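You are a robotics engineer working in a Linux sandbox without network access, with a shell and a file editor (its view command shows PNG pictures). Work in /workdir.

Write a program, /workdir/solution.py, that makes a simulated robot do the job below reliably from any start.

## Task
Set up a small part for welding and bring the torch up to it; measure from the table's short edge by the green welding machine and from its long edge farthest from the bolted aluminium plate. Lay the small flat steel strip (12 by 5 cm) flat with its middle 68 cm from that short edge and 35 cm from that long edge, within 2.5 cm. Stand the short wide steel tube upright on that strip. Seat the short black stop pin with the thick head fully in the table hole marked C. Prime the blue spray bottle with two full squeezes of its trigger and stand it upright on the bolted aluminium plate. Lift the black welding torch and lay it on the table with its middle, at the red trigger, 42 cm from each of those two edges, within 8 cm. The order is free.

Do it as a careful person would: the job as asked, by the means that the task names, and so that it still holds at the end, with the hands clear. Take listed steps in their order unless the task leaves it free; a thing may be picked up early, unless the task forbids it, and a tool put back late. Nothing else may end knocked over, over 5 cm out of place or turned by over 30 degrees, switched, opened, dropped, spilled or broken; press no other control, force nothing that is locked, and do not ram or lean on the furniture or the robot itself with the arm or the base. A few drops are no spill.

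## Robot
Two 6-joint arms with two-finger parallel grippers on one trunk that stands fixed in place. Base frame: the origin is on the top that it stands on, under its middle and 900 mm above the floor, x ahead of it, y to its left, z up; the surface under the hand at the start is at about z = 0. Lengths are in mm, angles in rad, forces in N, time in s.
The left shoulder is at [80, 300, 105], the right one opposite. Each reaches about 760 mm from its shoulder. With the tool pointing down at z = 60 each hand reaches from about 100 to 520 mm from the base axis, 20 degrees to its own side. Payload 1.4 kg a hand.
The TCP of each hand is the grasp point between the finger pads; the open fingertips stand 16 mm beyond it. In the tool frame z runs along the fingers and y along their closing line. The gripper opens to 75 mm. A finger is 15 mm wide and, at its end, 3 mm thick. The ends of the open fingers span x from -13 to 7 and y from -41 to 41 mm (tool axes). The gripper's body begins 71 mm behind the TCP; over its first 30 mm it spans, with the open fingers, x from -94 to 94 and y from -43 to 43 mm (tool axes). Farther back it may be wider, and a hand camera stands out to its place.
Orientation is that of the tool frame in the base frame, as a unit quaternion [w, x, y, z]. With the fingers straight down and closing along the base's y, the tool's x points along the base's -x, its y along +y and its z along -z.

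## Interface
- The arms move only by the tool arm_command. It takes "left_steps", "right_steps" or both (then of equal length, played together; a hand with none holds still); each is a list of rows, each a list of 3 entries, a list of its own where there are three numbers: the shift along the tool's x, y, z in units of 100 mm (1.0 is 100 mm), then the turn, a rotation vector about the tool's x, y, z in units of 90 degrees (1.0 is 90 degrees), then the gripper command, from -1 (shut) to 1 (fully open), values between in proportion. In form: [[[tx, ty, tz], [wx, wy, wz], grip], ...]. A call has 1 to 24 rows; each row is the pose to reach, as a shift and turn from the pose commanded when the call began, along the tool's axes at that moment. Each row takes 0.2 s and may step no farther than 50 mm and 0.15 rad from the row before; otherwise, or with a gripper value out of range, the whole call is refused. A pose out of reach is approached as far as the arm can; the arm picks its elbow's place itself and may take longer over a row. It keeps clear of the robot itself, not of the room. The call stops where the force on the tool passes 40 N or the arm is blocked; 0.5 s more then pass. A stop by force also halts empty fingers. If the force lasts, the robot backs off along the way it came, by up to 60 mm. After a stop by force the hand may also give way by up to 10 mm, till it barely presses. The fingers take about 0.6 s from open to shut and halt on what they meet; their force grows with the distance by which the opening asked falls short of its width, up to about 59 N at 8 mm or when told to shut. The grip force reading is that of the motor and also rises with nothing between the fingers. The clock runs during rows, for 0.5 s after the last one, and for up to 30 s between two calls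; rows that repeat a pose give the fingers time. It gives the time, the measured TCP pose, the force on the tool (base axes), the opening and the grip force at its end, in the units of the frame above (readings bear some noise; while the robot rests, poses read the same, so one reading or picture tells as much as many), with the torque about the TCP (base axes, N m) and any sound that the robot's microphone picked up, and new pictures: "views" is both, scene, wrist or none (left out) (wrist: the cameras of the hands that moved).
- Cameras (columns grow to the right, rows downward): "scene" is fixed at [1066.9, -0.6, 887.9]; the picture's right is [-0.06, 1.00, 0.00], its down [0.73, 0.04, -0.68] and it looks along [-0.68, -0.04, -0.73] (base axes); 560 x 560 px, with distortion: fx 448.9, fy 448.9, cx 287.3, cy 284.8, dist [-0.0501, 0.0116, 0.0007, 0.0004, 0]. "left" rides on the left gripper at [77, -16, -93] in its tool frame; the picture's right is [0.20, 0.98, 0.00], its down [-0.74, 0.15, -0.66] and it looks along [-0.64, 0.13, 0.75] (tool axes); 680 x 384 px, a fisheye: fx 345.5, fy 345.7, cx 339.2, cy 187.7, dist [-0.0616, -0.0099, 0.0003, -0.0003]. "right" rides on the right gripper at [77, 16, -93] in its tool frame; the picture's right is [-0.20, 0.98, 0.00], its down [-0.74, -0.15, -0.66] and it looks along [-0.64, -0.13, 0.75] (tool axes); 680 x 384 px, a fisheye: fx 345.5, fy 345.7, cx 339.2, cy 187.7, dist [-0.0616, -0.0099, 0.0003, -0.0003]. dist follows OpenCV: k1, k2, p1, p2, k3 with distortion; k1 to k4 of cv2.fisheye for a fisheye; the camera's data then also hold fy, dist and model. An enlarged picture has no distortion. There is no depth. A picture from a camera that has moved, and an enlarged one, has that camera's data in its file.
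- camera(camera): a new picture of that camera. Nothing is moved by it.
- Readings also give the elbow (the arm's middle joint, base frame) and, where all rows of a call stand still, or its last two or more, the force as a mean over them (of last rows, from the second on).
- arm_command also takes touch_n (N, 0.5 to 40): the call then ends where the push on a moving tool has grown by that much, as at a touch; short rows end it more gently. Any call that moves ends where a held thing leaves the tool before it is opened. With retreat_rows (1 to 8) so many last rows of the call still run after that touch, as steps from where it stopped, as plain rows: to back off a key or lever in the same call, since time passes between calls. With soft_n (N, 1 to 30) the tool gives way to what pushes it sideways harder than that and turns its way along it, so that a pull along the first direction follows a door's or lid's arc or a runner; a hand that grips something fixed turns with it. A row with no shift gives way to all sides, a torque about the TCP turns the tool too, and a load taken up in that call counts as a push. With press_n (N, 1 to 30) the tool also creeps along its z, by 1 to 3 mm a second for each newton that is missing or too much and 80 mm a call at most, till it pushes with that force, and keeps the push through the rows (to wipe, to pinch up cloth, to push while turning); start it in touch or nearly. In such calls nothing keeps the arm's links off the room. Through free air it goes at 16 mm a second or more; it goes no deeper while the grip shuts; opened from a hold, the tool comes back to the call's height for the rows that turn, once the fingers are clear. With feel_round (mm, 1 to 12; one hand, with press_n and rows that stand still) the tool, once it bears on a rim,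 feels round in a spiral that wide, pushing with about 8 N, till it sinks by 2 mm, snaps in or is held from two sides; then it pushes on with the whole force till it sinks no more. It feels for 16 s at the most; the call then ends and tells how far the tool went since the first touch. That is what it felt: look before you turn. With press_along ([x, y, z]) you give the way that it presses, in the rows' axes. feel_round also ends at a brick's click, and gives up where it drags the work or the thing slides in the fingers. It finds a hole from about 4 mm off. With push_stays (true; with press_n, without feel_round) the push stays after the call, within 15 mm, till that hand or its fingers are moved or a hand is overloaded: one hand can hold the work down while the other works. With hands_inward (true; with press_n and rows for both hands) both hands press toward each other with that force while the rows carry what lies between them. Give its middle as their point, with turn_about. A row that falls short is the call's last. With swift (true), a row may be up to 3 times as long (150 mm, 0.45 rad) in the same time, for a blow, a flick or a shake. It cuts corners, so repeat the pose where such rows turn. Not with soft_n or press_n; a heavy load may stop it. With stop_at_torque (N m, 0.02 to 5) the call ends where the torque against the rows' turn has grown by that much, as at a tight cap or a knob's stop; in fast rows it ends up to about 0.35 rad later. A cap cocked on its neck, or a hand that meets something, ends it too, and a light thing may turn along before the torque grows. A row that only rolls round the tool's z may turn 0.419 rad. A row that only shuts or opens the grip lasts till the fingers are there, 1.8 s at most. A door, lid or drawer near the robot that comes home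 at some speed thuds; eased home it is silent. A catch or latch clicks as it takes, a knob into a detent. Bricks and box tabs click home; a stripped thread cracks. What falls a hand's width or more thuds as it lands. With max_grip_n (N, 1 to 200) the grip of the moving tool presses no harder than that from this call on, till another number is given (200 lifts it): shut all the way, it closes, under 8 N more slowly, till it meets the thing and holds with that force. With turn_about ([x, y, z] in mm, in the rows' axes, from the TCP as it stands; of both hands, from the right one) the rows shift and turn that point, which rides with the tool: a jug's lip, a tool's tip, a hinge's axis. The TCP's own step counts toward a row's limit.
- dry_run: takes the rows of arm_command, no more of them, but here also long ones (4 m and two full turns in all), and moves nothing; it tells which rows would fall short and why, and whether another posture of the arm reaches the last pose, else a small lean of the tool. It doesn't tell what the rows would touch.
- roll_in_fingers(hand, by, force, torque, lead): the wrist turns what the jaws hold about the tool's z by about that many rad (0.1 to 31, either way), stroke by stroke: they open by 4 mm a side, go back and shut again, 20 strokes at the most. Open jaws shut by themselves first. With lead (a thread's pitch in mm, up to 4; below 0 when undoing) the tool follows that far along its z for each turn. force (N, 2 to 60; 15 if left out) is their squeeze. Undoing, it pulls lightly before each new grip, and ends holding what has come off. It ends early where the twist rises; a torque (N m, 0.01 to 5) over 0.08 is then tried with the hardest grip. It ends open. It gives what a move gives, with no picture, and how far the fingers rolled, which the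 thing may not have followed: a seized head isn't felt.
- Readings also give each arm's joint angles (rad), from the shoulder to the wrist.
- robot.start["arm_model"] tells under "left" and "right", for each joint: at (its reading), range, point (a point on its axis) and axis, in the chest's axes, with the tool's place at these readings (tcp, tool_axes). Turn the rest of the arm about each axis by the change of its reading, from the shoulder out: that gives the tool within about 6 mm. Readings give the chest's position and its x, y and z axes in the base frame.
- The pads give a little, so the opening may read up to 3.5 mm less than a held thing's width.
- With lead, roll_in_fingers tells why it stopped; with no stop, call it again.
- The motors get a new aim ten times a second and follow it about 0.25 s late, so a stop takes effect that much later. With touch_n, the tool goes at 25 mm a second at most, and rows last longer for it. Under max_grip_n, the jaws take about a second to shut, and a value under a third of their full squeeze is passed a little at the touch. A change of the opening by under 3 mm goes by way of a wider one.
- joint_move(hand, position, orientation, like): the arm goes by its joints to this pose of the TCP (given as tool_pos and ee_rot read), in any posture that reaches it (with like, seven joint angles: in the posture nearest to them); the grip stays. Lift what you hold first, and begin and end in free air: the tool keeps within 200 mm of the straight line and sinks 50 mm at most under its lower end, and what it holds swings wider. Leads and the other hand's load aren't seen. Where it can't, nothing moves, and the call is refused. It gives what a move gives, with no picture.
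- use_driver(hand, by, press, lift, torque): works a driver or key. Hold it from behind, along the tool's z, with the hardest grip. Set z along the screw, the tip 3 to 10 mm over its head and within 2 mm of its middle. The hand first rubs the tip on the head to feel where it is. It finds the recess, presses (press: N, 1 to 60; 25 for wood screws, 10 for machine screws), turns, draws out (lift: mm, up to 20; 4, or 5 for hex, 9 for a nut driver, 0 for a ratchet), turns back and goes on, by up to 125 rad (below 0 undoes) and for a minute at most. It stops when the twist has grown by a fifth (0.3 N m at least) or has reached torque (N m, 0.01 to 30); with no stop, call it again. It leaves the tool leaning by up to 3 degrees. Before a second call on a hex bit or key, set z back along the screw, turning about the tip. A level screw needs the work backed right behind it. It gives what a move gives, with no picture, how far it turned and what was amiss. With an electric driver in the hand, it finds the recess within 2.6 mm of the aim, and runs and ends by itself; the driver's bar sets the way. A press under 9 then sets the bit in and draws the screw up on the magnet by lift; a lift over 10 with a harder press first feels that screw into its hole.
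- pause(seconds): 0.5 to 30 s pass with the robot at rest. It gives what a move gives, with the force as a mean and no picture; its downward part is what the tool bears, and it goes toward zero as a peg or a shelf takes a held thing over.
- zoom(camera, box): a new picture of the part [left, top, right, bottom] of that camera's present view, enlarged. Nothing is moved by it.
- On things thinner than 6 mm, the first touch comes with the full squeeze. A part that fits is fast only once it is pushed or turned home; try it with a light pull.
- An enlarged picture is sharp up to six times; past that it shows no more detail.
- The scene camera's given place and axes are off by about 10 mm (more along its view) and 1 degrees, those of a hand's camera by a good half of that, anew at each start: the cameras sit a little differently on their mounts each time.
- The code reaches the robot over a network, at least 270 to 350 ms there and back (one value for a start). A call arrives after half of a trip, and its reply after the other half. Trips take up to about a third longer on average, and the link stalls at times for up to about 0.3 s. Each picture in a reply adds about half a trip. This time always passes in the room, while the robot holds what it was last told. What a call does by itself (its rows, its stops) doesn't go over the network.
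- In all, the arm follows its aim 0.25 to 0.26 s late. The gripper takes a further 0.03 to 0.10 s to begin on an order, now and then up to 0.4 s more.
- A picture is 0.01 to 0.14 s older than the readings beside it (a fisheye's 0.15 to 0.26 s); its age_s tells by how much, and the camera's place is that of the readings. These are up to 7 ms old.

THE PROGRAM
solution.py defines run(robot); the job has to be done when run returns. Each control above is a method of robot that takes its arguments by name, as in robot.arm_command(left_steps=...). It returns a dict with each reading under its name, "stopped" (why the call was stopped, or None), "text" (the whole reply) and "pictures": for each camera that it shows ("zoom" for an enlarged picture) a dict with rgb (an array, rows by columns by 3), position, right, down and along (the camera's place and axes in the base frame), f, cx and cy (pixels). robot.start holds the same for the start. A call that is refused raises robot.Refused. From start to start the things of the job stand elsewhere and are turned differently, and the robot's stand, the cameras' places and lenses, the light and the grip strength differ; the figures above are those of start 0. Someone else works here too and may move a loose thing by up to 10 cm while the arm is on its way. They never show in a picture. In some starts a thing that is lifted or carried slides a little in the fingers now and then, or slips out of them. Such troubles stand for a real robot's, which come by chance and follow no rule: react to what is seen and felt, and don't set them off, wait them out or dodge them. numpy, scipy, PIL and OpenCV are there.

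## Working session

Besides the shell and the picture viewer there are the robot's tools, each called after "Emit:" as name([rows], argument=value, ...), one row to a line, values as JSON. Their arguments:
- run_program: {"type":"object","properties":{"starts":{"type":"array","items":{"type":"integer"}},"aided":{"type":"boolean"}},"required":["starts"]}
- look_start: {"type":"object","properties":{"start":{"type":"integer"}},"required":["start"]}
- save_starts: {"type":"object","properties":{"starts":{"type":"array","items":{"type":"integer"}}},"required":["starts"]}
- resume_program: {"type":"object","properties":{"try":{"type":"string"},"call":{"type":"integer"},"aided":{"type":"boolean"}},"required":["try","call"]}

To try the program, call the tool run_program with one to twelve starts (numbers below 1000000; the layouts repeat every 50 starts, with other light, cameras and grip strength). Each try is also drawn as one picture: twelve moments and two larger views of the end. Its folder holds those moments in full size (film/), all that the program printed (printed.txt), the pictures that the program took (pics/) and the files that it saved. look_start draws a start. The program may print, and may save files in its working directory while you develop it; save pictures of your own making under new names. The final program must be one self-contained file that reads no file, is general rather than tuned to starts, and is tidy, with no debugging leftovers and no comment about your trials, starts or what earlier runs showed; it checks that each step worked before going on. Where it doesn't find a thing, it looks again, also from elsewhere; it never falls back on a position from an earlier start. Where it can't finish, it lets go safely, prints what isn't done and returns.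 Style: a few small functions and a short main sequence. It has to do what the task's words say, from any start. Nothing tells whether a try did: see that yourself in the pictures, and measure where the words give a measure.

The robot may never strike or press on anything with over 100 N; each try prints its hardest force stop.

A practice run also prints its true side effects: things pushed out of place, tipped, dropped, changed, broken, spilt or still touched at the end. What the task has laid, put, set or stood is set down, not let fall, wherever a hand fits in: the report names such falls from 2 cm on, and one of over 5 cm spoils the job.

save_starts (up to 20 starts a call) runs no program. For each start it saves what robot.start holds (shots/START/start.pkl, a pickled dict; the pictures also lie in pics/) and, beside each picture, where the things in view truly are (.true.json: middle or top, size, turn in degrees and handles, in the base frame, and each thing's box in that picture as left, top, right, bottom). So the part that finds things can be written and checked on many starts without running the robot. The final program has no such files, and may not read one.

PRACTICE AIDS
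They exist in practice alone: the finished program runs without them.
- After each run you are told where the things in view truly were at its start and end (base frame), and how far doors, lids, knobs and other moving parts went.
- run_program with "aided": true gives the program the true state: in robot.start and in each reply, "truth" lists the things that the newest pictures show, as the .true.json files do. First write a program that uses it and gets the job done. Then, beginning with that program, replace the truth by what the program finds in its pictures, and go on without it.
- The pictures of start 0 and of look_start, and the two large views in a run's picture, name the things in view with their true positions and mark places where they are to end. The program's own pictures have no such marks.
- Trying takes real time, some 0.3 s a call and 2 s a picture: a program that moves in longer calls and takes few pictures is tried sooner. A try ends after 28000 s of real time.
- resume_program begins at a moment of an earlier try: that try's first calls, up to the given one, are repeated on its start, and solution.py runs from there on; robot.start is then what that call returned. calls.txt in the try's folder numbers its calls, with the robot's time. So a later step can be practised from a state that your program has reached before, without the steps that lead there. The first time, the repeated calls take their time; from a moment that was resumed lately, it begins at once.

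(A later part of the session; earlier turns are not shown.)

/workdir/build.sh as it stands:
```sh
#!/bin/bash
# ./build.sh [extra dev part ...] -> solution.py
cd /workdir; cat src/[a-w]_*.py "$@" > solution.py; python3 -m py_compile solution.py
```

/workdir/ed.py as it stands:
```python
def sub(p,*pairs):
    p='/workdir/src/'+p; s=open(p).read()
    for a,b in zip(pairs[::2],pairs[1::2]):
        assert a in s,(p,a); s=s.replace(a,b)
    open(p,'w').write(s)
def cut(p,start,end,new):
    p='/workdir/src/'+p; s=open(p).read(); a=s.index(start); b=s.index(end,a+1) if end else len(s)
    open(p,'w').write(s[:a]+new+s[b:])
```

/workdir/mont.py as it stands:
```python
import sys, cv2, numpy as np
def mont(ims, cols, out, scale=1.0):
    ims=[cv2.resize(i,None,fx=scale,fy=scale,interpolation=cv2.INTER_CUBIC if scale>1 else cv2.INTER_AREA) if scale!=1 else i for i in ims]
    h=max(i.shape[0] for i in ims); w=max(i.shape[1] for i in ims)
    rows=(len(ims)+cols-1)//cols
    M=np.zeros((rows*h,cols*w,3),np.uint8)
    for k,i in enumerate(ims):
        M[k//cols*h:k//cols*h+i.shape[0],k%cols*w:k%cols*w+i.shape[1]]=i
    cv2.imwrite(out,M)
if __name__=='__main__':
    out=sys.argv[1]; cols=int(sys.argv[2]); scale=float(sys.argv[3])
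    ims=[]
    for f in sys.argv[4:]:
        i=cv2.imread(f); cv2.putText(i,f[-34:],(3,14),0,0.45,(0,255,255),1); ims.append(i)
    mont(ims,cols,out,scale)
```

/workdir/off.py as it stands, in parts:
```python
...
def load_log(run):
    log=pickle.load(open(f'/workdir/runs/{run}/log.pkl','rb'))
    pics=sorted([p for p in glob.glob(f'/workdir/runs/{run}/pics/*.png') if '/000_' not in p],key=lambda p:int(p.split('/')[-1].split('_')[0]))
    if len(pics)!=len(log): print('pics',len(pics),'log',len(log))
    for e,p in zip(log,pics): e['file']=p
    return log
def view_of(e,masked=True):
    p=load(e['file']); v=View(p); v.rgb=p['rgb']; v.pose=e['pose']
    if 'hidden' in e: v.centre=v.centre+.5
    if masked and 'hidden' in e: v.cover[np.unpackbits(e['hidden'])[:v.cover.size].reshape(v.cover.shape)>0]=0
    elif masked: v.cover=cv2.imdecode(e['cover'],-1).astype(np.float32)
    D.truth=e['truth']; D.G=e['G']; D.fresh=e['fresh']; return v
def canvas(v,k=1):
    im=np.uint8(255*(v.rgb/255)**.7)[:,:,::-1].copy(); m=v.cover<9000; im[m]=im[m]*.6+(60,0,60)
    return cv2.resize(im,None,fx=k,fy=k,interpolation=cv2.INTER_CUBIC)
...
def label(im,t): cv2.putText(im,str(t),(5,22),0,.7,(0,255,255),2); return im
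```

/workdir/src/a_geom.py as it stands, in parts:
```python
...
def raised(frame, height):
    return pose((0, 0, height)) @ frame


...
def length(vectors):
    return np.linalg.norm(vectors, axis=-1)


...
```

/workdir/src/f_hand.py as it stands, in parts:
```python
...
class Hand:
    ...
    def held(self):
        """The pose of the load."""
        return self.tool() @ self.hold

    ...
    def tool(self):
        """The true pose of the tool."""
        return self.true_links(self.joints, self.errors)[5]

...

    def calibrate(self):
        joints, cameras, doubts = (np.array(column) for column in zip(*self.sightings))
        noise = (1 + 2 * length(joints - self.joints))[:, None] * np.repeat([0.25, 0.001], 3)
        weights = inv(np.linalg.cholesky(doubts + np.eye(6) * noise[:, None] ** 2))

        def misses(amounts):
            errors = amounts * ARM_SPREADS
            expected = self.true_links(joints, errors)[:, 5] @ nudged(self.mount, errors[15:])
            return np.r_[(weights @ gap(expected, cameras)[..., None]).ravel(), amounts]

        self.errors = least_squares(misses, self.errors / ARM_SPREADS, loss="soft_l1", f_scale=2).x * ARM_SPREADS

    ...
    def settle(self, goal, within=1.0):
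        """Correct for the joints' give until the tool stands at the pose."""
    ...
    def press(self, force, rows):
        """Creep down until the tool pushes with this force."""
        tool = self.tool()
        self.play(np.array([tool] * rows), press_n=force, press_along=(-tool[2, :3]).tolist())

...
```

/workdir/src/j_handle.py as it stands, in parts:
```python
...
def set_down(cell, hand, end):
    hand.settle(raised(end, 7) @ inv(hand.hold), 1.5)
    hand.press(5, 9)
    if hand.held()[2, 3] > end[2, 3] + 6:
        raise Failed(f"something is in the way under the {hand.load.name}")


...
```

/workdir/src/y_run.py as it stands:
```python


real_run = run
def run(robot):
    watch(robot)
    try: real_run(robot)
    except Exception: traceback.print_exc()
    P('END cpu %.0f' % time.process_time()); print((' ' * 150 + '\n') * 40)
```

```bash
cd /workdir && (OMP_NUM_THREADS=1 python3 t_cal.py 018_start0 right now > /tmp/a.txt & OMP_NUM_THREADS=1 python3 t_cal.py 018_start0 right steep > /tmp/b.txt; wait); paste -d'\n' <(cut -c1-140 /tmp/a.txt) <(sed 's/.*pre/                                   pre/' /tmp/b.txt | cut -c1-110) | awk 'NR<=90'
```

```text
4 78 None [ 311.9 -299.8  121.5] pre [ 0.2 -1.8  0.6] 3.82 post [-0.  0. -0.] 0.01 sd [0.3 0.4 0.3]
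                                   pre [ 0.2 -1.8  0.6] 3.82 post [-0.  0. -0.] 0.01 sd [0.3 0.4 0.3]
11 84 None [ 228.1 -322.2  153.3] pre [ 1.4 -0.1  2.5] 0.29 post [0.2 0.1 0.1] 0.06 sd [0.3 0.4 0.3]
                                   pre [ 1.4 -0.1  2.5] 0.29 post [0.1 0.1 0.1] 0.03 sd [0.3 0.4 0.3]
14 99 None [ 204.9 -254.4  146.7] pre [0.2 1.6 0.5] 0.93 post [ 0.3 -0.3  0. ] 0.13 sd [0.3 0.3 0.3]
                                   pre [0.2 2.4 0.6] 0.93 post [ 0.2 -0.1  0.1] 0.05 sd [0.3 0.3 0.3]
16 86 None [ 271.5 -191.7  176.2] pre [ 0.3 -0.8  0.9] 0.55 post [ 0.5 -0.6  0.2] 0.13 sd [0.3 0.5 0.4]
                                   pre [ 0.5 -1.   0.1] 0.43 post [ 0.1 -0.1  0. ] 0.03 sd [0.3 0.5 0.4]
24 43 None [ 183.6 -430.7  195.7] pre [-1.7  2.   2. ] 1.32 post [0.7 3.1 0.5] 0.76 sd [0.6 0.8 0.8]
                                   pre [-2.3  0.3  2.4] 1.58 post [ 0.7  2.1 -0.2] 0.50 sd [0.6 0.8 0.8]
32 42 None [ 396.4 -291.1  214. ] pre [0.3 4.1 0.9] 0.86 post [ 0.3  1.9 -0.4] 0.46 sd [0.5 0.9 0.7]
                                   pre [-0.1  3.1 -0.5] 0.32 post [-0.1  1.2 -0.3] 0.28 sd [0.5 0.9 0.7]
35 16 None [ 408.4 -268.4  237.6] pre [ 0.6  1.4 -0.3] 0.57 post [ 0.9  0.4 -1.2] 0.36 sd [4.7 2.6 2.8]
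                                   pre [0.9 1.2 0.4] 0.69 post [ 1.2 -0.7 -1.5] 0.21 sd [4.7 2.6 2.8]
39 13 None [ 414.1 -242.8  226.6] pre [ 1.5 -0.4 -1.6] 0.33 post [ 1.5 -0.5 -1.5] 0.30 sd [4.6 3.3 2.9]
                                   pre [ 1.8 -1.3 -1.7] 0.29 post [ 1.8 -1.3 -1.4] 0.27 sd [4.6 3.3 2.9]
43 11 None [ 428.7 -212.9  207.8] pre [-1.6 -2.2  0. ] 0.46 post [-1.  -2.2  0.1] 0.40 sd [4.9 3.3 3.2]
                                   pre [-1.4 -2.8  0.3] 0.44 post [-0.3 -2.7  0. ] 0.30 sd [4.9 3.3 3.2]
47 17 bottle [ 425.9 -218.   239.4] pre [0.6 0.1 0.4] 0.29 post [0.5 0.1 0.1] 0.19 sd [3.7 3.  2.8]
                                   pre [ 1.7 -0.4  0.3] 0.32 post [ 1.  -0.1 -0.4] 0.12 sd [3.7 3.  2.8]
105 54 None [ 367.7 -166.6   80.5] pre [ 0.1  0.2 -0.9] 0.70 post [ 0.2 -0.2 -0.4] 0.32 sd [0.3 0.3 0.3]
                                   pre [-0.6  1.  -1.8] 0.78 post [ 0.  -0.1 -0.2] 0.11 sd [0.3 0.3 0.3]
110 37 None [ 365.6 -166.1   54.4] pre [ 0.7 -0.7 -0.3] 0.40 post [ 0.3 -0.5 -0.3] 0.32 sd [0.4 0.3 0.3]
                                   pre [ 0.4 -0.7 -0.1] 0.25 post [ 0.  -0.3 -0.1] 0.15 sd [0.4 0.3 0.3]
116 54 None [ 393.9 -153.8   83.5] pre [ 0.7 -1.4 -0.6] 0.37 post [ 0.4 -0.9 -0.4] 0.31 sd [0.3 0.2 0.3]
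                                   pre [ 0.4 -0.9 -0.3] 0.24 post [ 0.1 -0.4 -0.1] 0.12 sd [0.3 0.2 0.3]
121 40 None [ 393.5 -154.    55. ] pre [-0.  -0.3 -0.3] 0.20 post [-0.  -0.3 -0.3] 0.17 sd [0.4 0.3 0.3]
                                   pre [-0.4  0.2 -0.1] 0.11 post [-0.1 -0.  -0. ] 0.05 sd [0.4 0.3 0.3]
126 20 None [ 394.3 -154.1   17.8] pre [-0.2  0.3 -0.1] 0.22 post [-0.1  0.2 -0.1] 0.20 sd [0.5 0.3 0.3]
                                   pre [-0.4  0.5  0.1] 0.10 post [-0.2  0.3 -0.1] 0.08 sd [0.5 0.3 0.3]
130 32 strip [ 394.3 -153.    52.8] pre [-0.6  0.1  0.9] 0.07 post [-0.5  0.1  0.7] 0.07 sd [0.5 0.3 0.3]
                                   pre [-0.6  0.2  1. ] 0.08 post [-0.5  0.2  0.8] 0.07 sd [0.5 0.3 0.3]
139 53 None [ 396.5 -153.6   81.3] pre [ 0.5 -0.6 -0.2] 0.22 post [ 0.4 -0.5 -0.2] 0.18 sd [0.3 0.3 0.3]
                                   pre [ 0.5 -0.4 -0.1] 0.12 post [ 0.2 -0.1  0. ] 0.07 sd [0.3 0.3 0.3]
145 72 None [ 228.  -346.5  148.4] pre [-0.3 -0.4  0.6] 0.75 post [-0.   1.1  0.4] 0.45 sd [0.3 0.5 0.3]
                                   pre [-0.4 -1.7  0.8] 0.98 post [-0.   0.7  0.3] 0.19 sd [0.3 0.5 0.3]
148 108 None [ 202.1 -253.4  142.4] pre [-0.1  0.9 -0.3] 0.34 post [ 0.1  0.  -0.3] 0.14 sd [0.3 0.3 0.3]
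                                   pre [-0.   1.3 -0.3] 0.64 post [ 0.2 -0.1 -0.1] 0.05 sd [0.3 0.3 0.3]
150 94 None [ 278.8 -181.   179.1] pre [ 0.2 -0.3 -0. ] 0.42 post [ 0.4 -0.   0.1] 0.20 sd [0.3 0.4 0.4]
                                   pre [ 0.3 -0.5  0.1] 0.34 post [0.2 0.  0. ] 0.05 sd [0.3 0.4 0.4]
159 54 None [ 394.1 -153.3   82.2] pre [ 0.   0.9 -0.4] 0.34 post [ 0.   0.8 -0.5] 0.20 sd [0.3 0.2 0.3]
                                   pre [-0.6  1.6 -0.3] 0.57 post [-0.1  0.9 -0.3] 0.17 sd [0.3 0.2 0.3]
164 37 None [ 394.9 -152.7   55.6] pre [-0.3  0.6 -0.3] 0.11 post [-0.3  0.5 -0.3] 0.10 sd [0.4 0.3 0.3]
                                   pre [-0.5  0.8 -0.2] 0.09 post [-0.3  0.6 -0.2] 0.05 sd [0.4 0.3 0.3]
169 20 None [ 395.1 -152.8   16.5] pre [-0.1 -0.3 -0.2] 0.20 post [-0.  -0.2 -0.2] 0.19 sd [0.5 0.3 0.3]
                                   pre [-0.1 -0.2 -0.2] 0.13 post [-0.1 -0.2 -0.1] 0.12 sd [0.5 0.3 0.3]
173 33 strip [ 395.3 -152.6   52.3] pre [ 0.1 -0.1  1. ] 0.02 post [ 0.1 -0.1  0.9] 0.02 sd [0.5 0.3 0.3]
                                   pre [0.1 0.  1.1] 0.09 post [0.1 0.  1. ] 0.08 sd [0.5 0.3 0.3]
182 53 None [ 397.6 -150.9   80.7] pre [-0.6  0.5 -0.3] 0.10 post [-0.6  0.4 -0.3] 0.09 sd [0.3 0.3 0.3]
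                                   pre [-0.6  0.6 -0.3] 0.08 post [-0.6  0.5 -0.1] 0.08 sd [0.3 0.3 0.3]
188 64 None [ 238.2 -333.8  140.2] pre [-0.5 -0.4  0.1] 0.63 post [-0.2  1.   0.1] 0.37 sd [0.3 0.5 0.3]
                                   pre [-0.8 -1.6  0.2] 0.85 post [-0.2  0.5  0.1] 0.14 sd [0.3 0.5 0.3]
191 103 None [ 212.5 -266.9  147.4] pre [-0.3  1.1 -0. ] 0.19 post [-0.1  0.3 -0. ] 0.09 sd [0.3 0.3 0.3]
                                   pre [ 0.   1.3 -0. ] 0.46 post [0.1 0.1 0.1] 0.05 sd [0.3 0.3 0.3]
193 97 None [ 268.  -183.6  183.9] pre [ 0.3 -0.1  0.2] 0.41 post [0.3 0.1 0.3] 0.19 sd [0.3 0.4 0.4]
                                   pre [ 0.4 -0.4  0.3] 0.39 post [0.2 0.1 0.1] 0.04 sd [0.3 0.4 0.4]
202 48 None [ 393.7 -150.1   81. ] pre [-0.1  0.4 -0.2] 0.31 post [-0.1  0.4 -0.3] 0.14 sd [0.3 0.2 0.2]
                                   pre [-0.6  1.2 -0.1] 0.52 post [-0.1  0.4 -0.2] 0.12 sd [0.3 0.2 0.2]
208 38 None [ 393.8 -151.6   55.6] pre [-0.1  0.3  0.2] 0.17 post [-0.1  0.3  0.2] 0.16 sd [0.4 0.3 0.3]
                                   pre [-0.2  0.4  0.3] 0.14 post [-0.1  0.4  0.2] 0.13 sd [0.4 0.3 0.3]
213 19 None [ 394.9 -151.    15.9] pre [-0.   0.8  0.1] 0.23 post [-0.1  0.7  0.1] 0.22 sd [0.5 0.3 0.3]
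                                   pre [-0.1  0.8  0.1] 0.18 post [-0.1  0.8  0.1] 0.18 sd [0.5 0.3 0.3]
218 30 strip [ 396.8 -149.    55.9] pre [-0.5  0.2  0.7] 0.07 post [-0.5  0.2  0.7] 0.07 sd [0.5 0.4 0.3]
                                   pre [-0.5  0.3  0.8] 0.11 post [-0.5  0.2  0.7] 0.10 sd [0.5 0.4 0.3]
227 52 None [ 398.1 -150.3   79.5] pre [-0.1  0.   0.1] 0.14 post [-0.1  0.   0.1] 0.12 sd [0.3 0.2 0.3]
                                   pre [-0.1  0.1  0.2] 0.08 post [-0.2  0.1  0.3] 0.08 sd [0.3 0.2 0.3]
233 78 None [ 232.3 -329.7  142.6] pre [-0.6 -0.4 -0.2] 0.57 post [-0.2  1.  -0.1] 0.34 sd [0.3 0.5 0.3]
                                   pre [-0.8 -1.5 -0.1] 0.77 post [-0.2  0.4 -0.1] 0.11 sd [0.3 0.5 0.3]
236 96 None [ 198.9 -244.9  142.8] pre [-0.1  0.9 -0.1] 0.44 post [ 0.1  0.1 -0.1] 0.26 sd [0.3 0.3 0.3]
                                   pre [ 0.1  1.1 -0. ] 0.67 post [ 0.2 -0.2 -0.1] 0.15 sd [0.3 0.3 0.3]
238 100 None [ 266.5 -179.5  176.7] pre [ 0.4 -0.3  0.1] 0.38 post [ 0.4 -0.   0.2] 0.21 sd [0.3 0.5 0.4]
                                   pre [ 0.5 -0.5  0. ] 0.31 post [ 0.2 -0.   0. ] 0.08 sd [0.3 0.5 0.4]
247 51 None [ 395.8 -147.9   81.3] pre [-0.3  0.2 -0.3] 0.30 post [-0.1  0.2 -0.4] 0.14 sd [0.3 0.2 0.3]
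                                   pre [-0.8  0.9 -0.2] 0.50 post [-0.2  0.3 -0.3] 0.11 sd [0.3 0.2 0.3]
253 34 None [ 396.8 -149.1   55.4] pre [-0.2 -0.  -0.2] 0.08 post [-0.2 -0.  -0.2] 0.07 sd [0.4 0.3 0.3]
                                   pre [-0.2  0.  -0.1] 0.06 post [-0.2  0.  -0.2] 0.05 sd [0.4 0.3 0.3]
257 20 None [ 395.9 -150.2   16.7] pre [ 0.2 -0.5 -0.5] 0.12 post [ 0.2 -0.4 -0.4] 0.11 sd [0.5 0.3 0.3]
                                   pre [ 0.1 -0.4 -0.5] 0.11 post [ 0.1 -0.4 -0.4] 0.09 sd [0.5 0.3 0.3]
261 29 strip [ 397.2 -149.3   53.7] pre [ 0.1 -0.3  0.8] 0.05 post [ 0.1 -0.3  0.7] 0.05 sd [0.5 0.3 0.3]
                                   pre [ 0.1 -0.2  0.9] 0.08 post [ 0.1 -0.2  0.7] 0.09 sd [0.5 0.3 0.3]
270 51 None [ 398.6 -149.2   81.2] pre [ 0.5 -0.5 -0.6] 0.03 post [ 0.4 -0.5 -0.5] 0.03 sd [0.3 0.2 0.3]
                                   pre [ 0.4 -0.5 -0.6] 0.03 post [ 0.4 -0.4 -0.4] 0.01 sd [0.3 0.2 0.3]
276 71 None [ 230.3 -323.   142.3] pre [-0.3 -0.3 -0.1] 0.53 post [-0.   1.1 -0.1] 0.31 sd [0.3 0.5 0.3]
                                   pre [-0.6 -1.3 -0.2] 0.71 post [-0.   0.5 -0.1] 0.10 sd [0.3 0.5 0.3]
279 106 None [ 211.5 -252.3  145.9] pre [-0.8  1.   0.1] 0.30 post [-0.5  0.3  0.1] 0.14 sd [0.3 0.3 0.3]
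                                   pre [-0.6  1.2  0.2] 0.53 post [-0.3 -0.   0.1] 0.07 sd [0.3 0.3 0.3]
281 100 None [ 267.5 -183.4  178.5] pre [ 0.2 -0.1  0.3] 0.38 post [0.1 0.1 0.4] 0.21 sd [0.3 0.5 0.4]
                                   pre [ 0.4 -0.4  0.2] 0.36 post [0.1 0.1 0.2] 0.08 sd [0.3 0.5 0.4]
291 51 None [ 397.  -150.3   82.6] pre [ 0.3 -0.3 -0.3] 0.23 post [ 0.4 -0.2 -0.4] 0.11 sd [0.3 0.3 0.3]
                                   pre [-0.1  0.3 -0.2] 0.43 post [ 0.3 -0.1 -0.3] 0.07 sd [0.3 0.3 0.3]
```

```bash
cd /workdir && python3 - <<'EOF'
from ed import *
sub('f_hand.py','''        noise = (1 + 2 * length(joints - self.joints))[:, None] * np.repeat([0.25, 0.001], 3)
''','''        age = np.arange(len(joints), 0, -1)
        noise = ((1 + 10 * length(joints - self.joints)) * age ** 0.3)[:, None] * np.repeat([0.2, 0.0008], 3)
''','''    def calibrate(self):
''','''    def calibrate(self):
        """Fit the arm's errors to the sightings, above all to the latest and to those from postures like the present one."""
''')
sub('j_handle.py','''    hand.settle(raised(end, 7) @ inv(hand.hold), 1.5)
    hand.press(5, 9)
    if hand.held()[2, 3] > end[2, 3] + 6:''','''    hand.settle(raised(end, 7 if hand.tool()[2, 2] < -0.7 else 14) @ inv(hand.hold), 1.5)
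    hand.press(5, 10)
    if hand.held()[2, 3] > end[2, 3] + 6:''')
sub('y_run.py','real_run = run\n','MOST_ROUNDS = 5\nreal_run = run\n')
EOF
./build.sh src/x_debug.py src/y_run.py && echo ok
```

```text
ok
```

Emit:
run_program(starts=[0,5], aided=true)

```text
start 0: the program ran to its end; ended at 629 s after 256 calls; force stops 0; side effects: none; picture: runs/019_start0/film.png
truly, at the start (base frame, mm): welding torch middle [404.0, 88.0, 17.0], turned 118.0 degrees; welding table top [300.0, -10.0, 0.0], turned -90.0 degrees; short stop pin middle [230.0, 0.0, 32.0], turned -90.0 degrees; fixture hole marked C top [332.0, -187.0, -22.0], turned -90.0 degrees; steel coupon middle [366.0, -166.0, 3.0], turned 0.0 degrees; tube offcut middle [177.0, -208.0, 15.0], turned -88.0 degrees; anti-spatter spray middle [430.0, -201.0, 112.0], turned -90.0 degrees; anti-spatter spray trigger middle [430.0, -171.0, 180.0], turned to -0.0 degrees (shut 0.0, open 20.0); aluminium adapter plate top [596.0, -26.0, 13.0], turned -90.0 degrees; pendant power switch middle [262.0, -314.0, 64.0], turned to 12.0 degrees (shut -12.0, open 12.0); voltage trim knob middle [222.0, -314.0, 71.0], turned to -0.0 degrees (shut -90.0, open 90.0); pliers handle middle [420.0, 422.0, 125.0], turned to 0.1 degrees (shut 0.0, open 24.0); welding pliers middle [390.0, 430.0, 107.0], turned -13.0 degrees; arc enable button middle [182.0, -324.0, 61.0], slid to -0.0 (shut 0.0, open 2.0); emergency stop button middle [262.0, -429.0, 79.0], slid to 0.0 (shut 0.0, open 5.0); control pendant middle [231.0, -375.0, 33.0], turned -88.0 degrees
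truly, at the end (base frame, mm): welding torch middle [301.0, 219.0, 16.0], turned 97.0 degrees; welding table top [300.0, -10.0, 0.0], turned -90.0 degrees; short stop pin middle [332.0, -188.0, 10.0], turned -85.0 degrees; fixture hole marked C top [332.0, -187.0, -22.0], turned -90.0 degrees; steel coupon middle [251.0, -80.0, 3.0], turned 15.0 degrees; tube offcut middle [252.0, -80.0, 21.0], turned -88.0 degrees; anti-spatter spray middle [593.0, -26.0, 125.0], turned -134.0 degrees; anti-spatter spray trigger middle [614.0, -4.0, 193.0], turned to -0.0 degrees (shut 0.0, open 20.0); aluminium adapter plate top [596.0, -26.0, 13.0], turned -90.0 degrees; voltage trim knob middle [222.0, -314.0, 71.0], turned to -0.0 degrees (shut -90.0, open 90.0); pendant power switch middle [262.0, -314.0, 64.0], turned to 12.0 degrees (shut -12.0, open 12.0); arc enable button middle [182.0, -324.0, 61.0], slid to -0.0 (shut 0.0, open 2.0); clear button middle [183.0, -359.0, 63.0], slid to -0.0 (shut 0.0, open 2.0); gas test button middle [185.0, -394.0, 61.0], slid to -0.0 (shut 0.0, open 2.0); control pendant middle [231.0, -375.0, 33.0], turned -88.0 degrees; emergency stop button middle [262.0, -429.0, 79.0], slid to 0.0 (shut 0.0, open 5.0)
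truly, parts that move: anti-spatter spray trigger turns from 0 (shut) to 20 (open) degrees: -0 at the start, -0 to 20 on the way, -0 at the end; pendant power switch turns from -12 (shut) to 12 (open) degrees: 12 at the start, 12 to 12 on the way, 12 at the end; voltage trim knob turns from -90 (shut) to 90 (open) degrees: -0 at the start, -0 to -0 on the way, -0 at the end; pliers handle turns from 0 (shut) to 24 (open) degrees: 0.1 at the start, 0.1 to 0.1 on the way, 0.1 at the end; arc enable button slides from 0 (shut) to 2 (open) mm: -0 at the start, -0 to -0 on the way, -0 at the end; emergency stop button slides from 0 (shut) to 5 (open) mm: 0 at the start, 0 to 0 on the way, 0 at the end; clear button slides from 0 (shut) to 2 (open) mm: -0 at the start, -0 to -0 on the way, -0 at the end; gas test button slides from 0 (shut) to 2 (open) mm: -0 at the start, -0 to -0 on the way, -0 at the end

start 5: the program ran to its end; ended at 556 s after 246 calls; force stops 0; side effects: none; picture: runs/019_start5/film.png
truly, at the start (base frame, mm): welding torch middle [404.0, 88.0, 17.0], turned 118.0 degrees; welding table top [300.0, -10.0, 0.0], turned -90.0 degrees; short stop pin middle [230.0, 0.0, 32.0], turned -90.0 degrees; fixture hole marked C top [332.0, -187.0, -22.0], turned -90.0 degrees; steel coupon middle [249.0, -177.0, 3.0], turned 0.0 degrees; tube offcut middle [181.0, -74.0, 15.0], turned 1.0 degrees; anti-spatter spray middle [377.0, -191.0, 112.0], turned 62.0 degrees; anti-spatter spray trigger middle [363.0, -218.0, 180.0], turned to -0.0 degrees (shut 0.0, open 20.0); aluminium adapter plate top [596.0, -26.0, 13.0], turned -90.0 degrees; pliers handle middle [420.0, 422.0, 125.0], turned to 0.1 degrees (shut 0.0,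 open 24.0); welding pliers middle [390.0, 430.0, 107.0], turned -13.0 degrees; pendant power switch middle [262.0, -314.0, 64.0], turned to 12.0 degrees (shut -12.0, open 12.0); low bench clamp pad middle [509.0, -399.0, 88.0], turned to -0.0 degrees (shut -25.0, open 35.0); steel tool stand middle [403.0, 441.0, 59.0], turned -58.0 degrees; voltage trim knob middle [222.0, -314.0, 71.0], turned to -0.0 degrees (shut -90.0, open 90.0); emergency stop button middle [262.0, -429.0, 79.0], slid to 0.0 (shut 0.0, open 5.0)
truly, at the end (base frame, mm): welding torch middle [286.0, 218.0, 16.0], turned 96.0 degrees; welding table top [300.0, -10.0, 0.0], turned -90.0 degrees; short stop pin middle [332.0, -188.0, 10.0], turned -90.0 degrees; fixture hole marked C top [332.0, -187.0, -22.0], turned -90.0 degrees; steel coupon middle [247.0, -80.0, 3.0], turned 0.0 degrees; tube offcut middle [247.0, -81.0, 21.0], turned 8.0 degrees; anti-spatter spray middle [596.0, -74.0, 125.0], turned 124.0 degrees; anti-spatter spray trigger middle [614.0, -99.0, 193.0], turned to -0.0 degrees (shut 0.0, open 20.0); aluminium adapter plate top [596.0, -26.0, 13.0], turned -90.0 degrees; voltage trim knob middle [222.0, -314.0, 71.0], turned to -0.0 degrees (shut -90.0, open 90.0); pendant power switch middle [262.0, -314.0, 64.0], turned to 12.0 degrees (shut -12.0, open 12.0); arc enable button middle [182.0, -324.0, 61.0], slid to -0.0 (shut 0.0, open 2.0); clear button middle [183.0, -359.0, 63.0], slid to -0.0 (shut 0.0, open 2.0); gas test button middle [185.0, -394.0, 61.0], slid to -0.0 (shut 0.0, open 2.0); control pendant middle [231.0, -375.0, 33.0], turned -88.0 degrees; emergency stop button middle [262.0, -429.0, 79.0], slid to 0.0 (shut 0.0, open 5.0)
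truly, parts that move: anti-spatter spray trigger turns from 0 (shut) to 20 (open) degrees: -0 at the start, -0 to 20 on the way, -0 at the end; pliers handle turns from 0 (shut) to 24 (open) degrees: 0.1 at the start, 0.1 to 0.2 on the way, 0.2 at the end; pendant power switch turns from -12 (shut) to 12 (open) degrees: 12 at the start, 12 to 12 on the way, 12 at the end; low bench clamp pad turns from -25 (shut) to 35 (open) degrees: -0 at the start, -0 to -0 on the way, -0 at the end; voltage trim knob turns from -90 (shut) to 90 (open) degrees: -0 at the start, -0 to -0 on the way, -0 at the end; emergency stop button slides from 0 (shut) to 5 (open) mm: 0 at the start, 0 to 0 on the way, 0 at the end; low bench clamp arm turns from 0 (shut) to 28 (open) degrees: 0.1 at the start, 0.1 to 0.1 on the way, 0.1 at the end; jog direction switch turns from -12 (shut) to 12 (open) degrees: -12 at the start, -12 to -12 on the way, -12 at the end
```

```bash
cd /workdir && grep -v '^ *$' runs/019_start0/printed.txt | grep -v "'survey'" | cut -c1-170; echo; echo; grep -v '^ *$' runs/019_start5/printed.txt | grep -v "'survey'" | cut -c1-170 | tail -45
```

```text
origin error [ 6.9 -5.9  0. ]
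#24 112s green right 0.0000
#27 123s green left 0.0080
#28 130s survey: plate [-0.2 -0.   0. ] yaw 0.0 tilt None C None welder 1 [-0. -0.  0.] cpu 111
#29 130s grip bottle right w 23 o 75 heading -269 lean 1.05 margin 11 end [572.5 -41.9  13. ] 45 worth 17
#29 130s route via 1
#32 137s bearing True
#32 137s route via 1
#36 147s ['locate'] bottle found 0.71 [ 0.5 -0.8  0.5] yaw -0.5 tilt 0 
#40 153s ['locate'] bottle found 0.71 [ 0.2 -0.8  0.5] yaw -0.6 tilt 0 
#43 159s ['locate'] bottle found 0.69 [ 1.1 -0.5  0.5] yaw -0.4 tilt 0 
#44 164s shut 23.9
#47 166s held bottle 23.9 0.70 [-0.6  0.  -1.1] yaw 0.9 tilt 2 est tilt 2.7 tcp [ -4.1  -0.  208.9]
#47 166s route via 1
#51 182s held bottle 23.9 0.68 [ 0.1 -0.2 -1.8] yaw 0.7 tilt 1 est tilt 0.6 tcp [ -4.2   0.  208.8]
#54 197s pressed 5 [578.9 -40.4  10.7] [2.7, 1.5, 1.5]
#59 202s ['locate'] bottle found 0.50 [ 0.2 -0.4  0.5] yaw -0.3 tilt 0 searched
#62 221s bearing True
#65 229s ['locate'] bottle found 0.66 [ 0.2 -0.4  0.5] yaw -1.3 tilt 0 
#70 236s ['locate'] bottle found 0.66 [ 0.1 -0.3  0.5] yaw -1.5 tilt 0 
#75 242s ['locate'] bottle found 0.60 [ 0.5 -0.1  0.5] yaw 0.7 tilt 0 
   #79 heard click
#79 249s shut 47.6
#81 253s squeeze True
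#83 253s ['locate'] bottle found 0.60 [2.3 0.8 0.5] yaw 0.2 tilt 0 
   #87 heard click
#87 260s shut 51.2
#89 264s squeeze True
#91 264s ['locate'] bottle found 0.58 [2.2 0.5 0.5] yaw 1.6 tilt 0 
#97 271s ['locate'] bottle found 0.54 [2.8 1.7 0.5] yaw 0.2 tilt 0 searched
#99 285s grip strip right w 50 o 70 heading -270 lean 0.00 margin 10 end [250. -80.   0.] 105 worth 10
#102 290s ['locate'] strip found 0.91 [0.2 0.1 0. ] yaw -0.0 tilt 0 
#107 297s ['locate'] strip found 0.90 [0.1 0.  0. ] yaw -0.1 tilt 0 
#111 303s ['locate'] strip found 0.89 [-0.   0.1  0. ] yaw 0.0 tilt 0 
#112 307s shut 50.0
#115 309s held strip 50.0 0.83 [-0.6 -0.2 -0.6] yaw 0.1 tilt 0 est tilt 0.4 tcp [-0.4  0.1 16.8]
#115 309s route via 1
#119 316s held strip 50.0 0.88 [ 0.6 -0.1  1.3] yaw -0.1 tilt 1 est tilt 0.5 tcp [-0.1  0.2 15.9]
#122 324s pressed 5 [250.6 -80.5   0.4] [1.3, 1.3, 4.6]
#127 328s ['locate'] strip found 0.88 [-0.2 -0.1 -0. ] yaw -0.0 tilt 0 
#129 336s grip tube right w 38 o 64 heading 0 lean 0.00 margin 13 end [250.8 -80.1   6. ] 0 worth 6
#129 336s route via 1
#133 342s ['locate'] tube found 0.68 [0.  0.2 0. ] yaw 0.0 tilt 0 
#138 349s ['locate'] tube found 0.69 [0.  0.1 0. ] yaw 0.0 tilt 0 
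#142 355s ['locate'] tube found 0.62 [-0.   0.5  0. ] yaw 0.0 tilt 0 
#143 359s shut 36.8
#146 361s held tube 36.8 0.56 [-0.4  0.3  0.1] yaw 0.0 tilt 0 est tilt 0.1 tcp [ 0.1 -0.2 22.2]
#149 370s held tube 36.8 0.56 [ 0.6 -0.4 -0.1] yaw 0.0 tilt 1 est tilt 0.4 tcp [-0.3 -0.4 22.1]
#149 370s ['put_down'] strip found 0.84 [-0.7 -0.5 -0. ] yaw 0.0 tilt 0 
#151 382s pressed 5 [252.3 -79.7   6. ] [2.0, 0.4, 5.4]
#156 386s ['locate'] tube found 0.72 [-0.4  0.   0. ] yaw 0.0 tilt 0 
#172 434s survey: plate [-0.2 -0.   0. ] yaw 0.0 tilt None C [-0. -0.  0.] welder 1 [-0. -0.  0.] cpu 246
#173 434s grip pin right w 24.6 o 56 heading 0 lean 0.00 margin 16 end [ 331.8 -187.4  -22. ] 0 worth 18
#176 464s ['locate'] pin found 0.78 [ 0.4 -0.1  0. ] yaw 0.0 tilt 0 
#180 470s ['locate'] pin found 0.76 [0.4 0.  0. ] yaw 0.0 tilt 0 
#184 477s ['locate'] pin found 0.79 [-0.1  0.2  0. ] yaw 0.0 tilt 0 
#185 481s shut 24.0
#188 483s held pin 24.0 0.81 [ 0.2 -0.2 -0. ] yaw 0.0 tilt 0 est tilt 0.1 tcp [ 0.4 -0.  50.7]
#188 483s route via 1
#192 490s held pin 23.5 0.70 [-0.4 -0.1  1.2] yaw 0.0 tilt 1 est tilt 0.6 tcp [ 1.1 -0.5 50.7]
#198 502s held pin 23.5 0.66 [-1.4  0.1  0.9] yaw 0.0 tilt 0 est tilt 0.1 tcp [ 1.4 -0.4 50.7]
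#201 512s pressed 6 [ 331.7 -187.4  -10.6] [-0.9, 0.0, -0.5]
#202 515s pressed 15 [ 331.1 -187.   -22.3] [2.2, 1.0, 16.6]
#207 520s ['locate'] pin found 0.74 [0.1 0.4 0. ] yaw 0.0 tilt 0 
#209 525s grip torch left w 33 o 70 heading 72 lean 0.00 margin 17 end [356.7 229.1   0. ] -108 worth 19
#212 530s ['locate'] torch found 0.65 [-2.1 -1.8  0. ] yaw -0.2 tilt 90 
#217 537s ['locate'] torch found 0.67 [-1.9 -1.6  0. ] yaw -0.1 tilt 90 
#221 543s ['locate'] torch found 0.69 [-1.6 -1.5  0. ] yaw -0.1 tilt 90 
#223 548s shut 34.2
#226 550s held torch 34.2 0.62 [-2.5 -2.1  0.7] yaw 0.1 tilt 91 est tilt 1.1 tcp [ 7.9  1.  19. ]
#229 562s held torch 34.3 0.55 [-2.4 -1.2 -1.8] yaw -0.6 tilt 95 est tilt 6.8 tcp [ 7.9  0.3 19. ]
#234 577s pressed 5 [357.9 228.1   3.7] [14.4, -1.8, -5.3]
   #236 stop: stopped in row 3 (left hand): the held thing left the tool; the comman []
#239 582s ['locate'] torch found 0.53 [-0.6 -0.1  3. ] yaw 0.9 tilt 95 searched
#239 582s route via 1
#256 629s survey: plate [-0.2 -0.   0. ] yaw 0.0 tilt None C [-0. -0.  0.] welder 1 [-0. -0.  0.] cpu 339
Done: stand the bottle on the plate
Done: prime the bottle
Done: lay the strip in its place
Done: stand the tube on the strip
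Done: seat the pin in hole C
Done: lay the torch in its place
#256 629s END cpu 339


#117 305s shut 49.9
#120 307s held strip 49.9 0.85 [-0.2 -0.4 -0.1] yaw 0.1 tilt 0 est tilt 0.1 tcp [-0.2  0.  17.1]
#123 312s held strip 49.9 0.84 [ 0.4 -0.7 -0.2] yaw 0.1 tilt 1 est tilt 0.3 tcp [-0.1 -0.  17.1]
#125 319s pressed 5 [248.4 -80.8   0.3] [-0.5, 0.8, 4.9]
#130 323s ['locate'] strip found 0.88 [0.4 0.1 0. ] yaw -0.1 tilt 0 
#133 331s grip tube right w 38 o 64 heading -15 lean 0.00 margin 13 end [247.4 -79.9   6. ] 0 worth 6
#136 339s ['locate'] tube found 0.74 [-0.1 -0.   0. ] yaw 0.0 tilt 0 
#141 346s ['locate'] tube found 0.74 [0.1 0.2 0. ] yaw 0.0 tilt 0 
#145 352s ['locate'] tube found 0.65 [0.3 0.1 0. ] yaw 0.0 tilt 0 
#146 356s shut 34.5
#149 358s held tube 34.5 0.62 [-0.4 -0.3  0.3] yaw 0.0 tilt 0 est tilt 0.3 tcp [ 0.5 -0.7 23.1]
#152 367s held tube 34.5 0.57 [ 0.1  0.  -0.6] yaw 0.0 tilt 1 est tilt 0.3 tcp [ 0.5 -0.5 23.1]
#152 367s ['put_down'] strip found 0.87 [-0.3 -0.2 -0. ] yaw -0.3 tilt 0 
#154 378s pressed 5 [246.9 -79.8   6. ] [-0.7, -1.3, 4.9]
#159 383s ['locate'] tube found 0.68 [-0.7  0.4  0. ] yaw 0.0 tilt 0 
#161 389s grip pin right w 24.6 o 56 heading -15 lean 0.00 margin 16 end [ 331.8 -187.4  -22. ] 0 worth 18
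#164 394s ['locate'] pin found 0.74 [0.1 0.  0. ] yaw 0.0 tilt 0 
#170 403s ['locate'] pin found 0.77 [0.1 0.3 0. ] yaw 0.0 tilt 0 
#174 410s ['locate'] pin found 0.78 [-0.7  0.4  0. ] yaw 0.0 tilt 0 
#177 416s shut 24.4
#180 418s held pin 24.4 0.81 [ 0.2 -0.2 -1.1] yaw 0.0 tilt 0 est tilt 0.0 tcp [-2.1  0.5 53. ]
#180 418s route via 1
#184 426s held pin 24.4 0.80 [ 0.3  0.  -0.9] yaw 0.0 tilt 0 est tilt 0.1 tcp [-2.   0.2 53. ]
#190 433s held pin 24.4 0.77 [ 0.6  0.1 -1.3] yaw 0.0 tilt 1 est tilt 0.4 tcp [-2.   0.2 53. ]
#192 439s pressed 6 [ 332.  -187.6   -9.7] [-0.2, -0.2, -0.7]
#193 442s pressed 15 [ 331.4 -186.7  -24.3] [3.8, -0.4, 15.7]
#198 447s ['locate'] pin found 0.81 [-0.5  0.3  0. ] yaw 0.0 tilt 0 
#200 452s grip torch left w 33 o 70 heading 72 lean 0.00 margin 17 end [356.8 229.1   0. ] -108 worth 19
#203 457s ['locate'] torch found 0.66 [-2.1 -2.1  0. ] yaw -0.1 tilt 90 
#208 464s ['locate'] torch found 0.67 [-2.2 -2.3  0. ] yaw -0.3 tilt 90 
#212 470s ['locate'] torch found 0.68 [-2.  -2.2  0. ] yaw -0.3 tilt 90 
#213 474s shut 34.3
#216 476s held torch 34.3 0.63 [-3.3 -2.3  0.3] yaw -0.1 tilt 91 est tilt 1.2 tcp [ 8.4  1.  20.4]
#219 487s held torch 34.4 0.61 [-3.4 -3.5 -2.4] yaw -0.2 tilt 95 est tilt 7.0 tcp [ 5.9  0.5 20.4]
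#224 503s pressed 5 [354.4 229.2   3.9] [16.6, -2.8, -5.9]
#229 508s ['locate'] torch found 0.68 [-2.3 -0.5  1. ] yaw 0.4 tilt 93 searched
#229 508s route via 1
#246 556s survey: plate [-0.2 -0.   0. ] yaw 0.0 tilt None C [-0. -0.  0.] welder 1 [-0. -0.  0.] cpu 247
Done: stand the bottle on the plate
Done: prime the bottle
Done: lay the strip in its place
Done: stand the tube on the strip
Done: seat the pin in hole C
Done: lay the torch in its place
#246 556s END cpu 247
```

View /workdir/runs/019_start0/film.png

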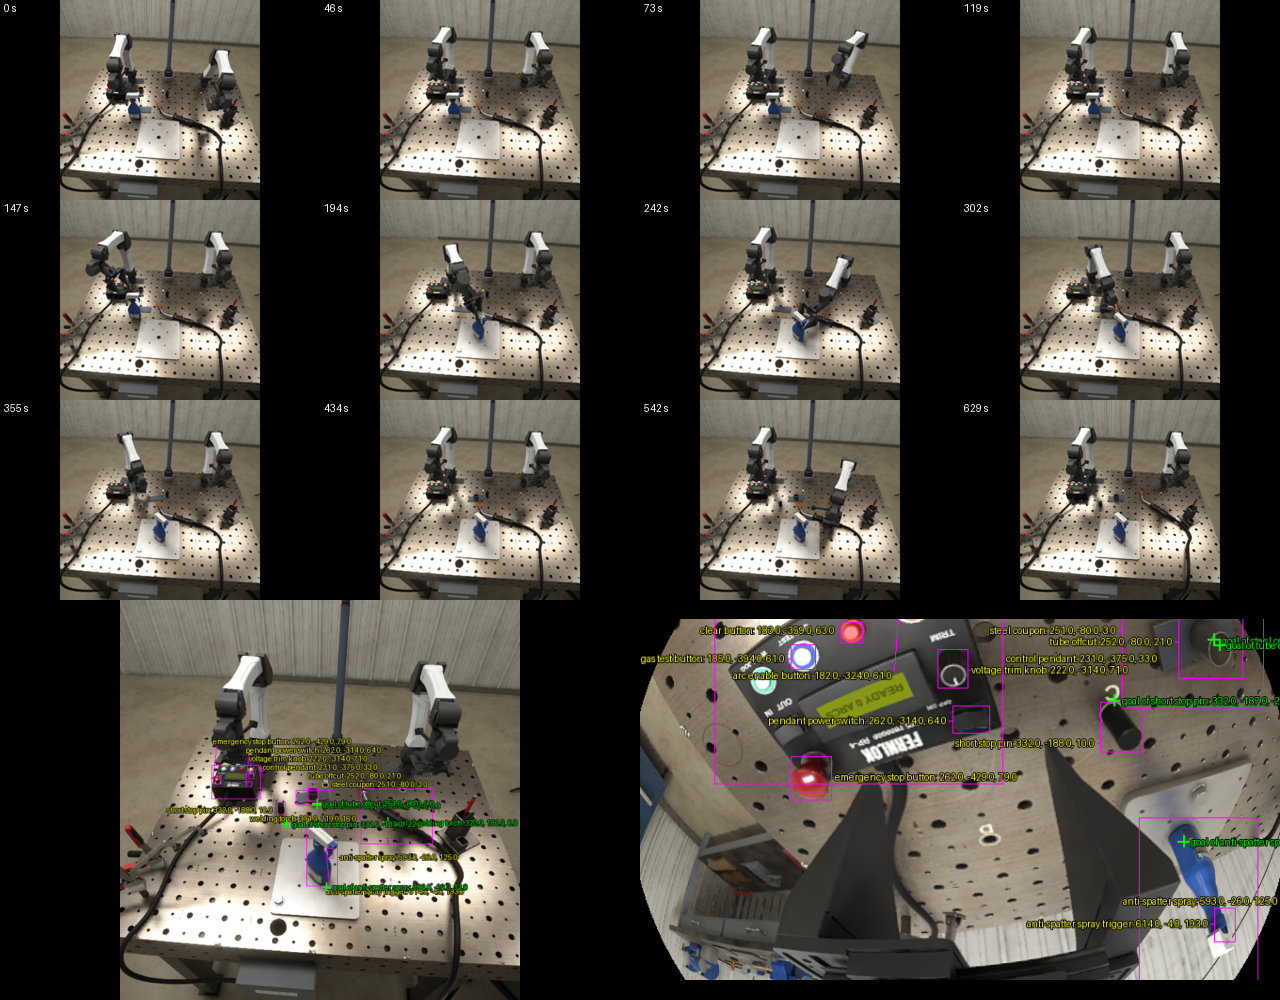

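```bash
cd /workdir && cat > t_torch.py <<'EOF'
from off import *
ims=[]
for run in sys.argv[1:]:
    log=load_log(run)
    for e in log:
        t=e['truth'].get('welding torch')
        if e['hand']=='left' and e['call']>205 or (e['call']>205 and not e['hand']) :
            v=view_of(e,False)
            print(e['call'],e['hand'],e['where'],t['centre'],t['yaw'],t.get('tilt'),'welding torch' in e['fresh'])
            if e['call']>=int(0) and len(ims)<12 and e['call']>218: ims.append(label(cv2.resize(canvas(v),(520,int(520*v.rgb.shape[0]/v.rgb.shape[1]))),e['call']))
mont(ims,3,'viz/a.png',1)
EOF
python3 t_torch.py 019_start0; ls runs/019_start0/film
```

```text
207 None ['put_down', 'locate'] [404.0, 88.0, 17.0] 118.0 90 True
211 left ['locate'] [404.0, 88.0, 17.0] 118.0 90 True
212 None ['locate'] [404.0, 88.0, 17.0] 118.0 90 True
216 left ['locate'] [404.0, 88.0, 17.0] 118.0 90 True
217 None ['locate'] [404.0, 88.0, 17.0] 118.0 90 True
220 left ['locate'] [404.0, 88.0, 17.0] 118.0 90 True
221 None ['locate'] [404.0, 88.0, 17.0] 118.0 90 True
225 left ['locate_held'] [405.0, 93.0, 66.0] 117.0 91 True
226 None ['locate_held'] [405.0, 93.0, 66.0] 117.0 91 True
228 left ['put_down', 'locate_held'] [329.0, 176.0, 48.0] 110.0 95 True
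229 None ['put_down', 'locate_held'] [329.0, 176.0, 48.0] 110.0 95 True
238 left ['put_down', 'locate'] [268.0, 209.0, 14.0] 94.0 95 True
239 None ['put_down', 'locate'] [268.0, 209.0, 14.0] 94.0 95 True
242 None ['survey'] [301.0, 219.0, 16.0] 97.0 92 True
243 None ['survey'] [301.0, 219.0, 16.0] 97.0 92 True
244 None ['survey'] [301.0, 219.0, 16.0] 97.0 92 True
246 left ['survey'] [301.0, 219.0, 16.0] 97.0 92 True
253 left ['survey'] [301.0, 219.0, 16.0] 97.0 92 True
255 left ['survey'] [301.0, 219.0, 16.0] 97.0 92 True
00_0s.png
01_46s.png
02_73s.png
03_119s.png
04_147s.png
05_194s.png
06_242s.png
07_302s.png
08_355s.png
09_434s.png
10_542s.png
11_629s.png
```

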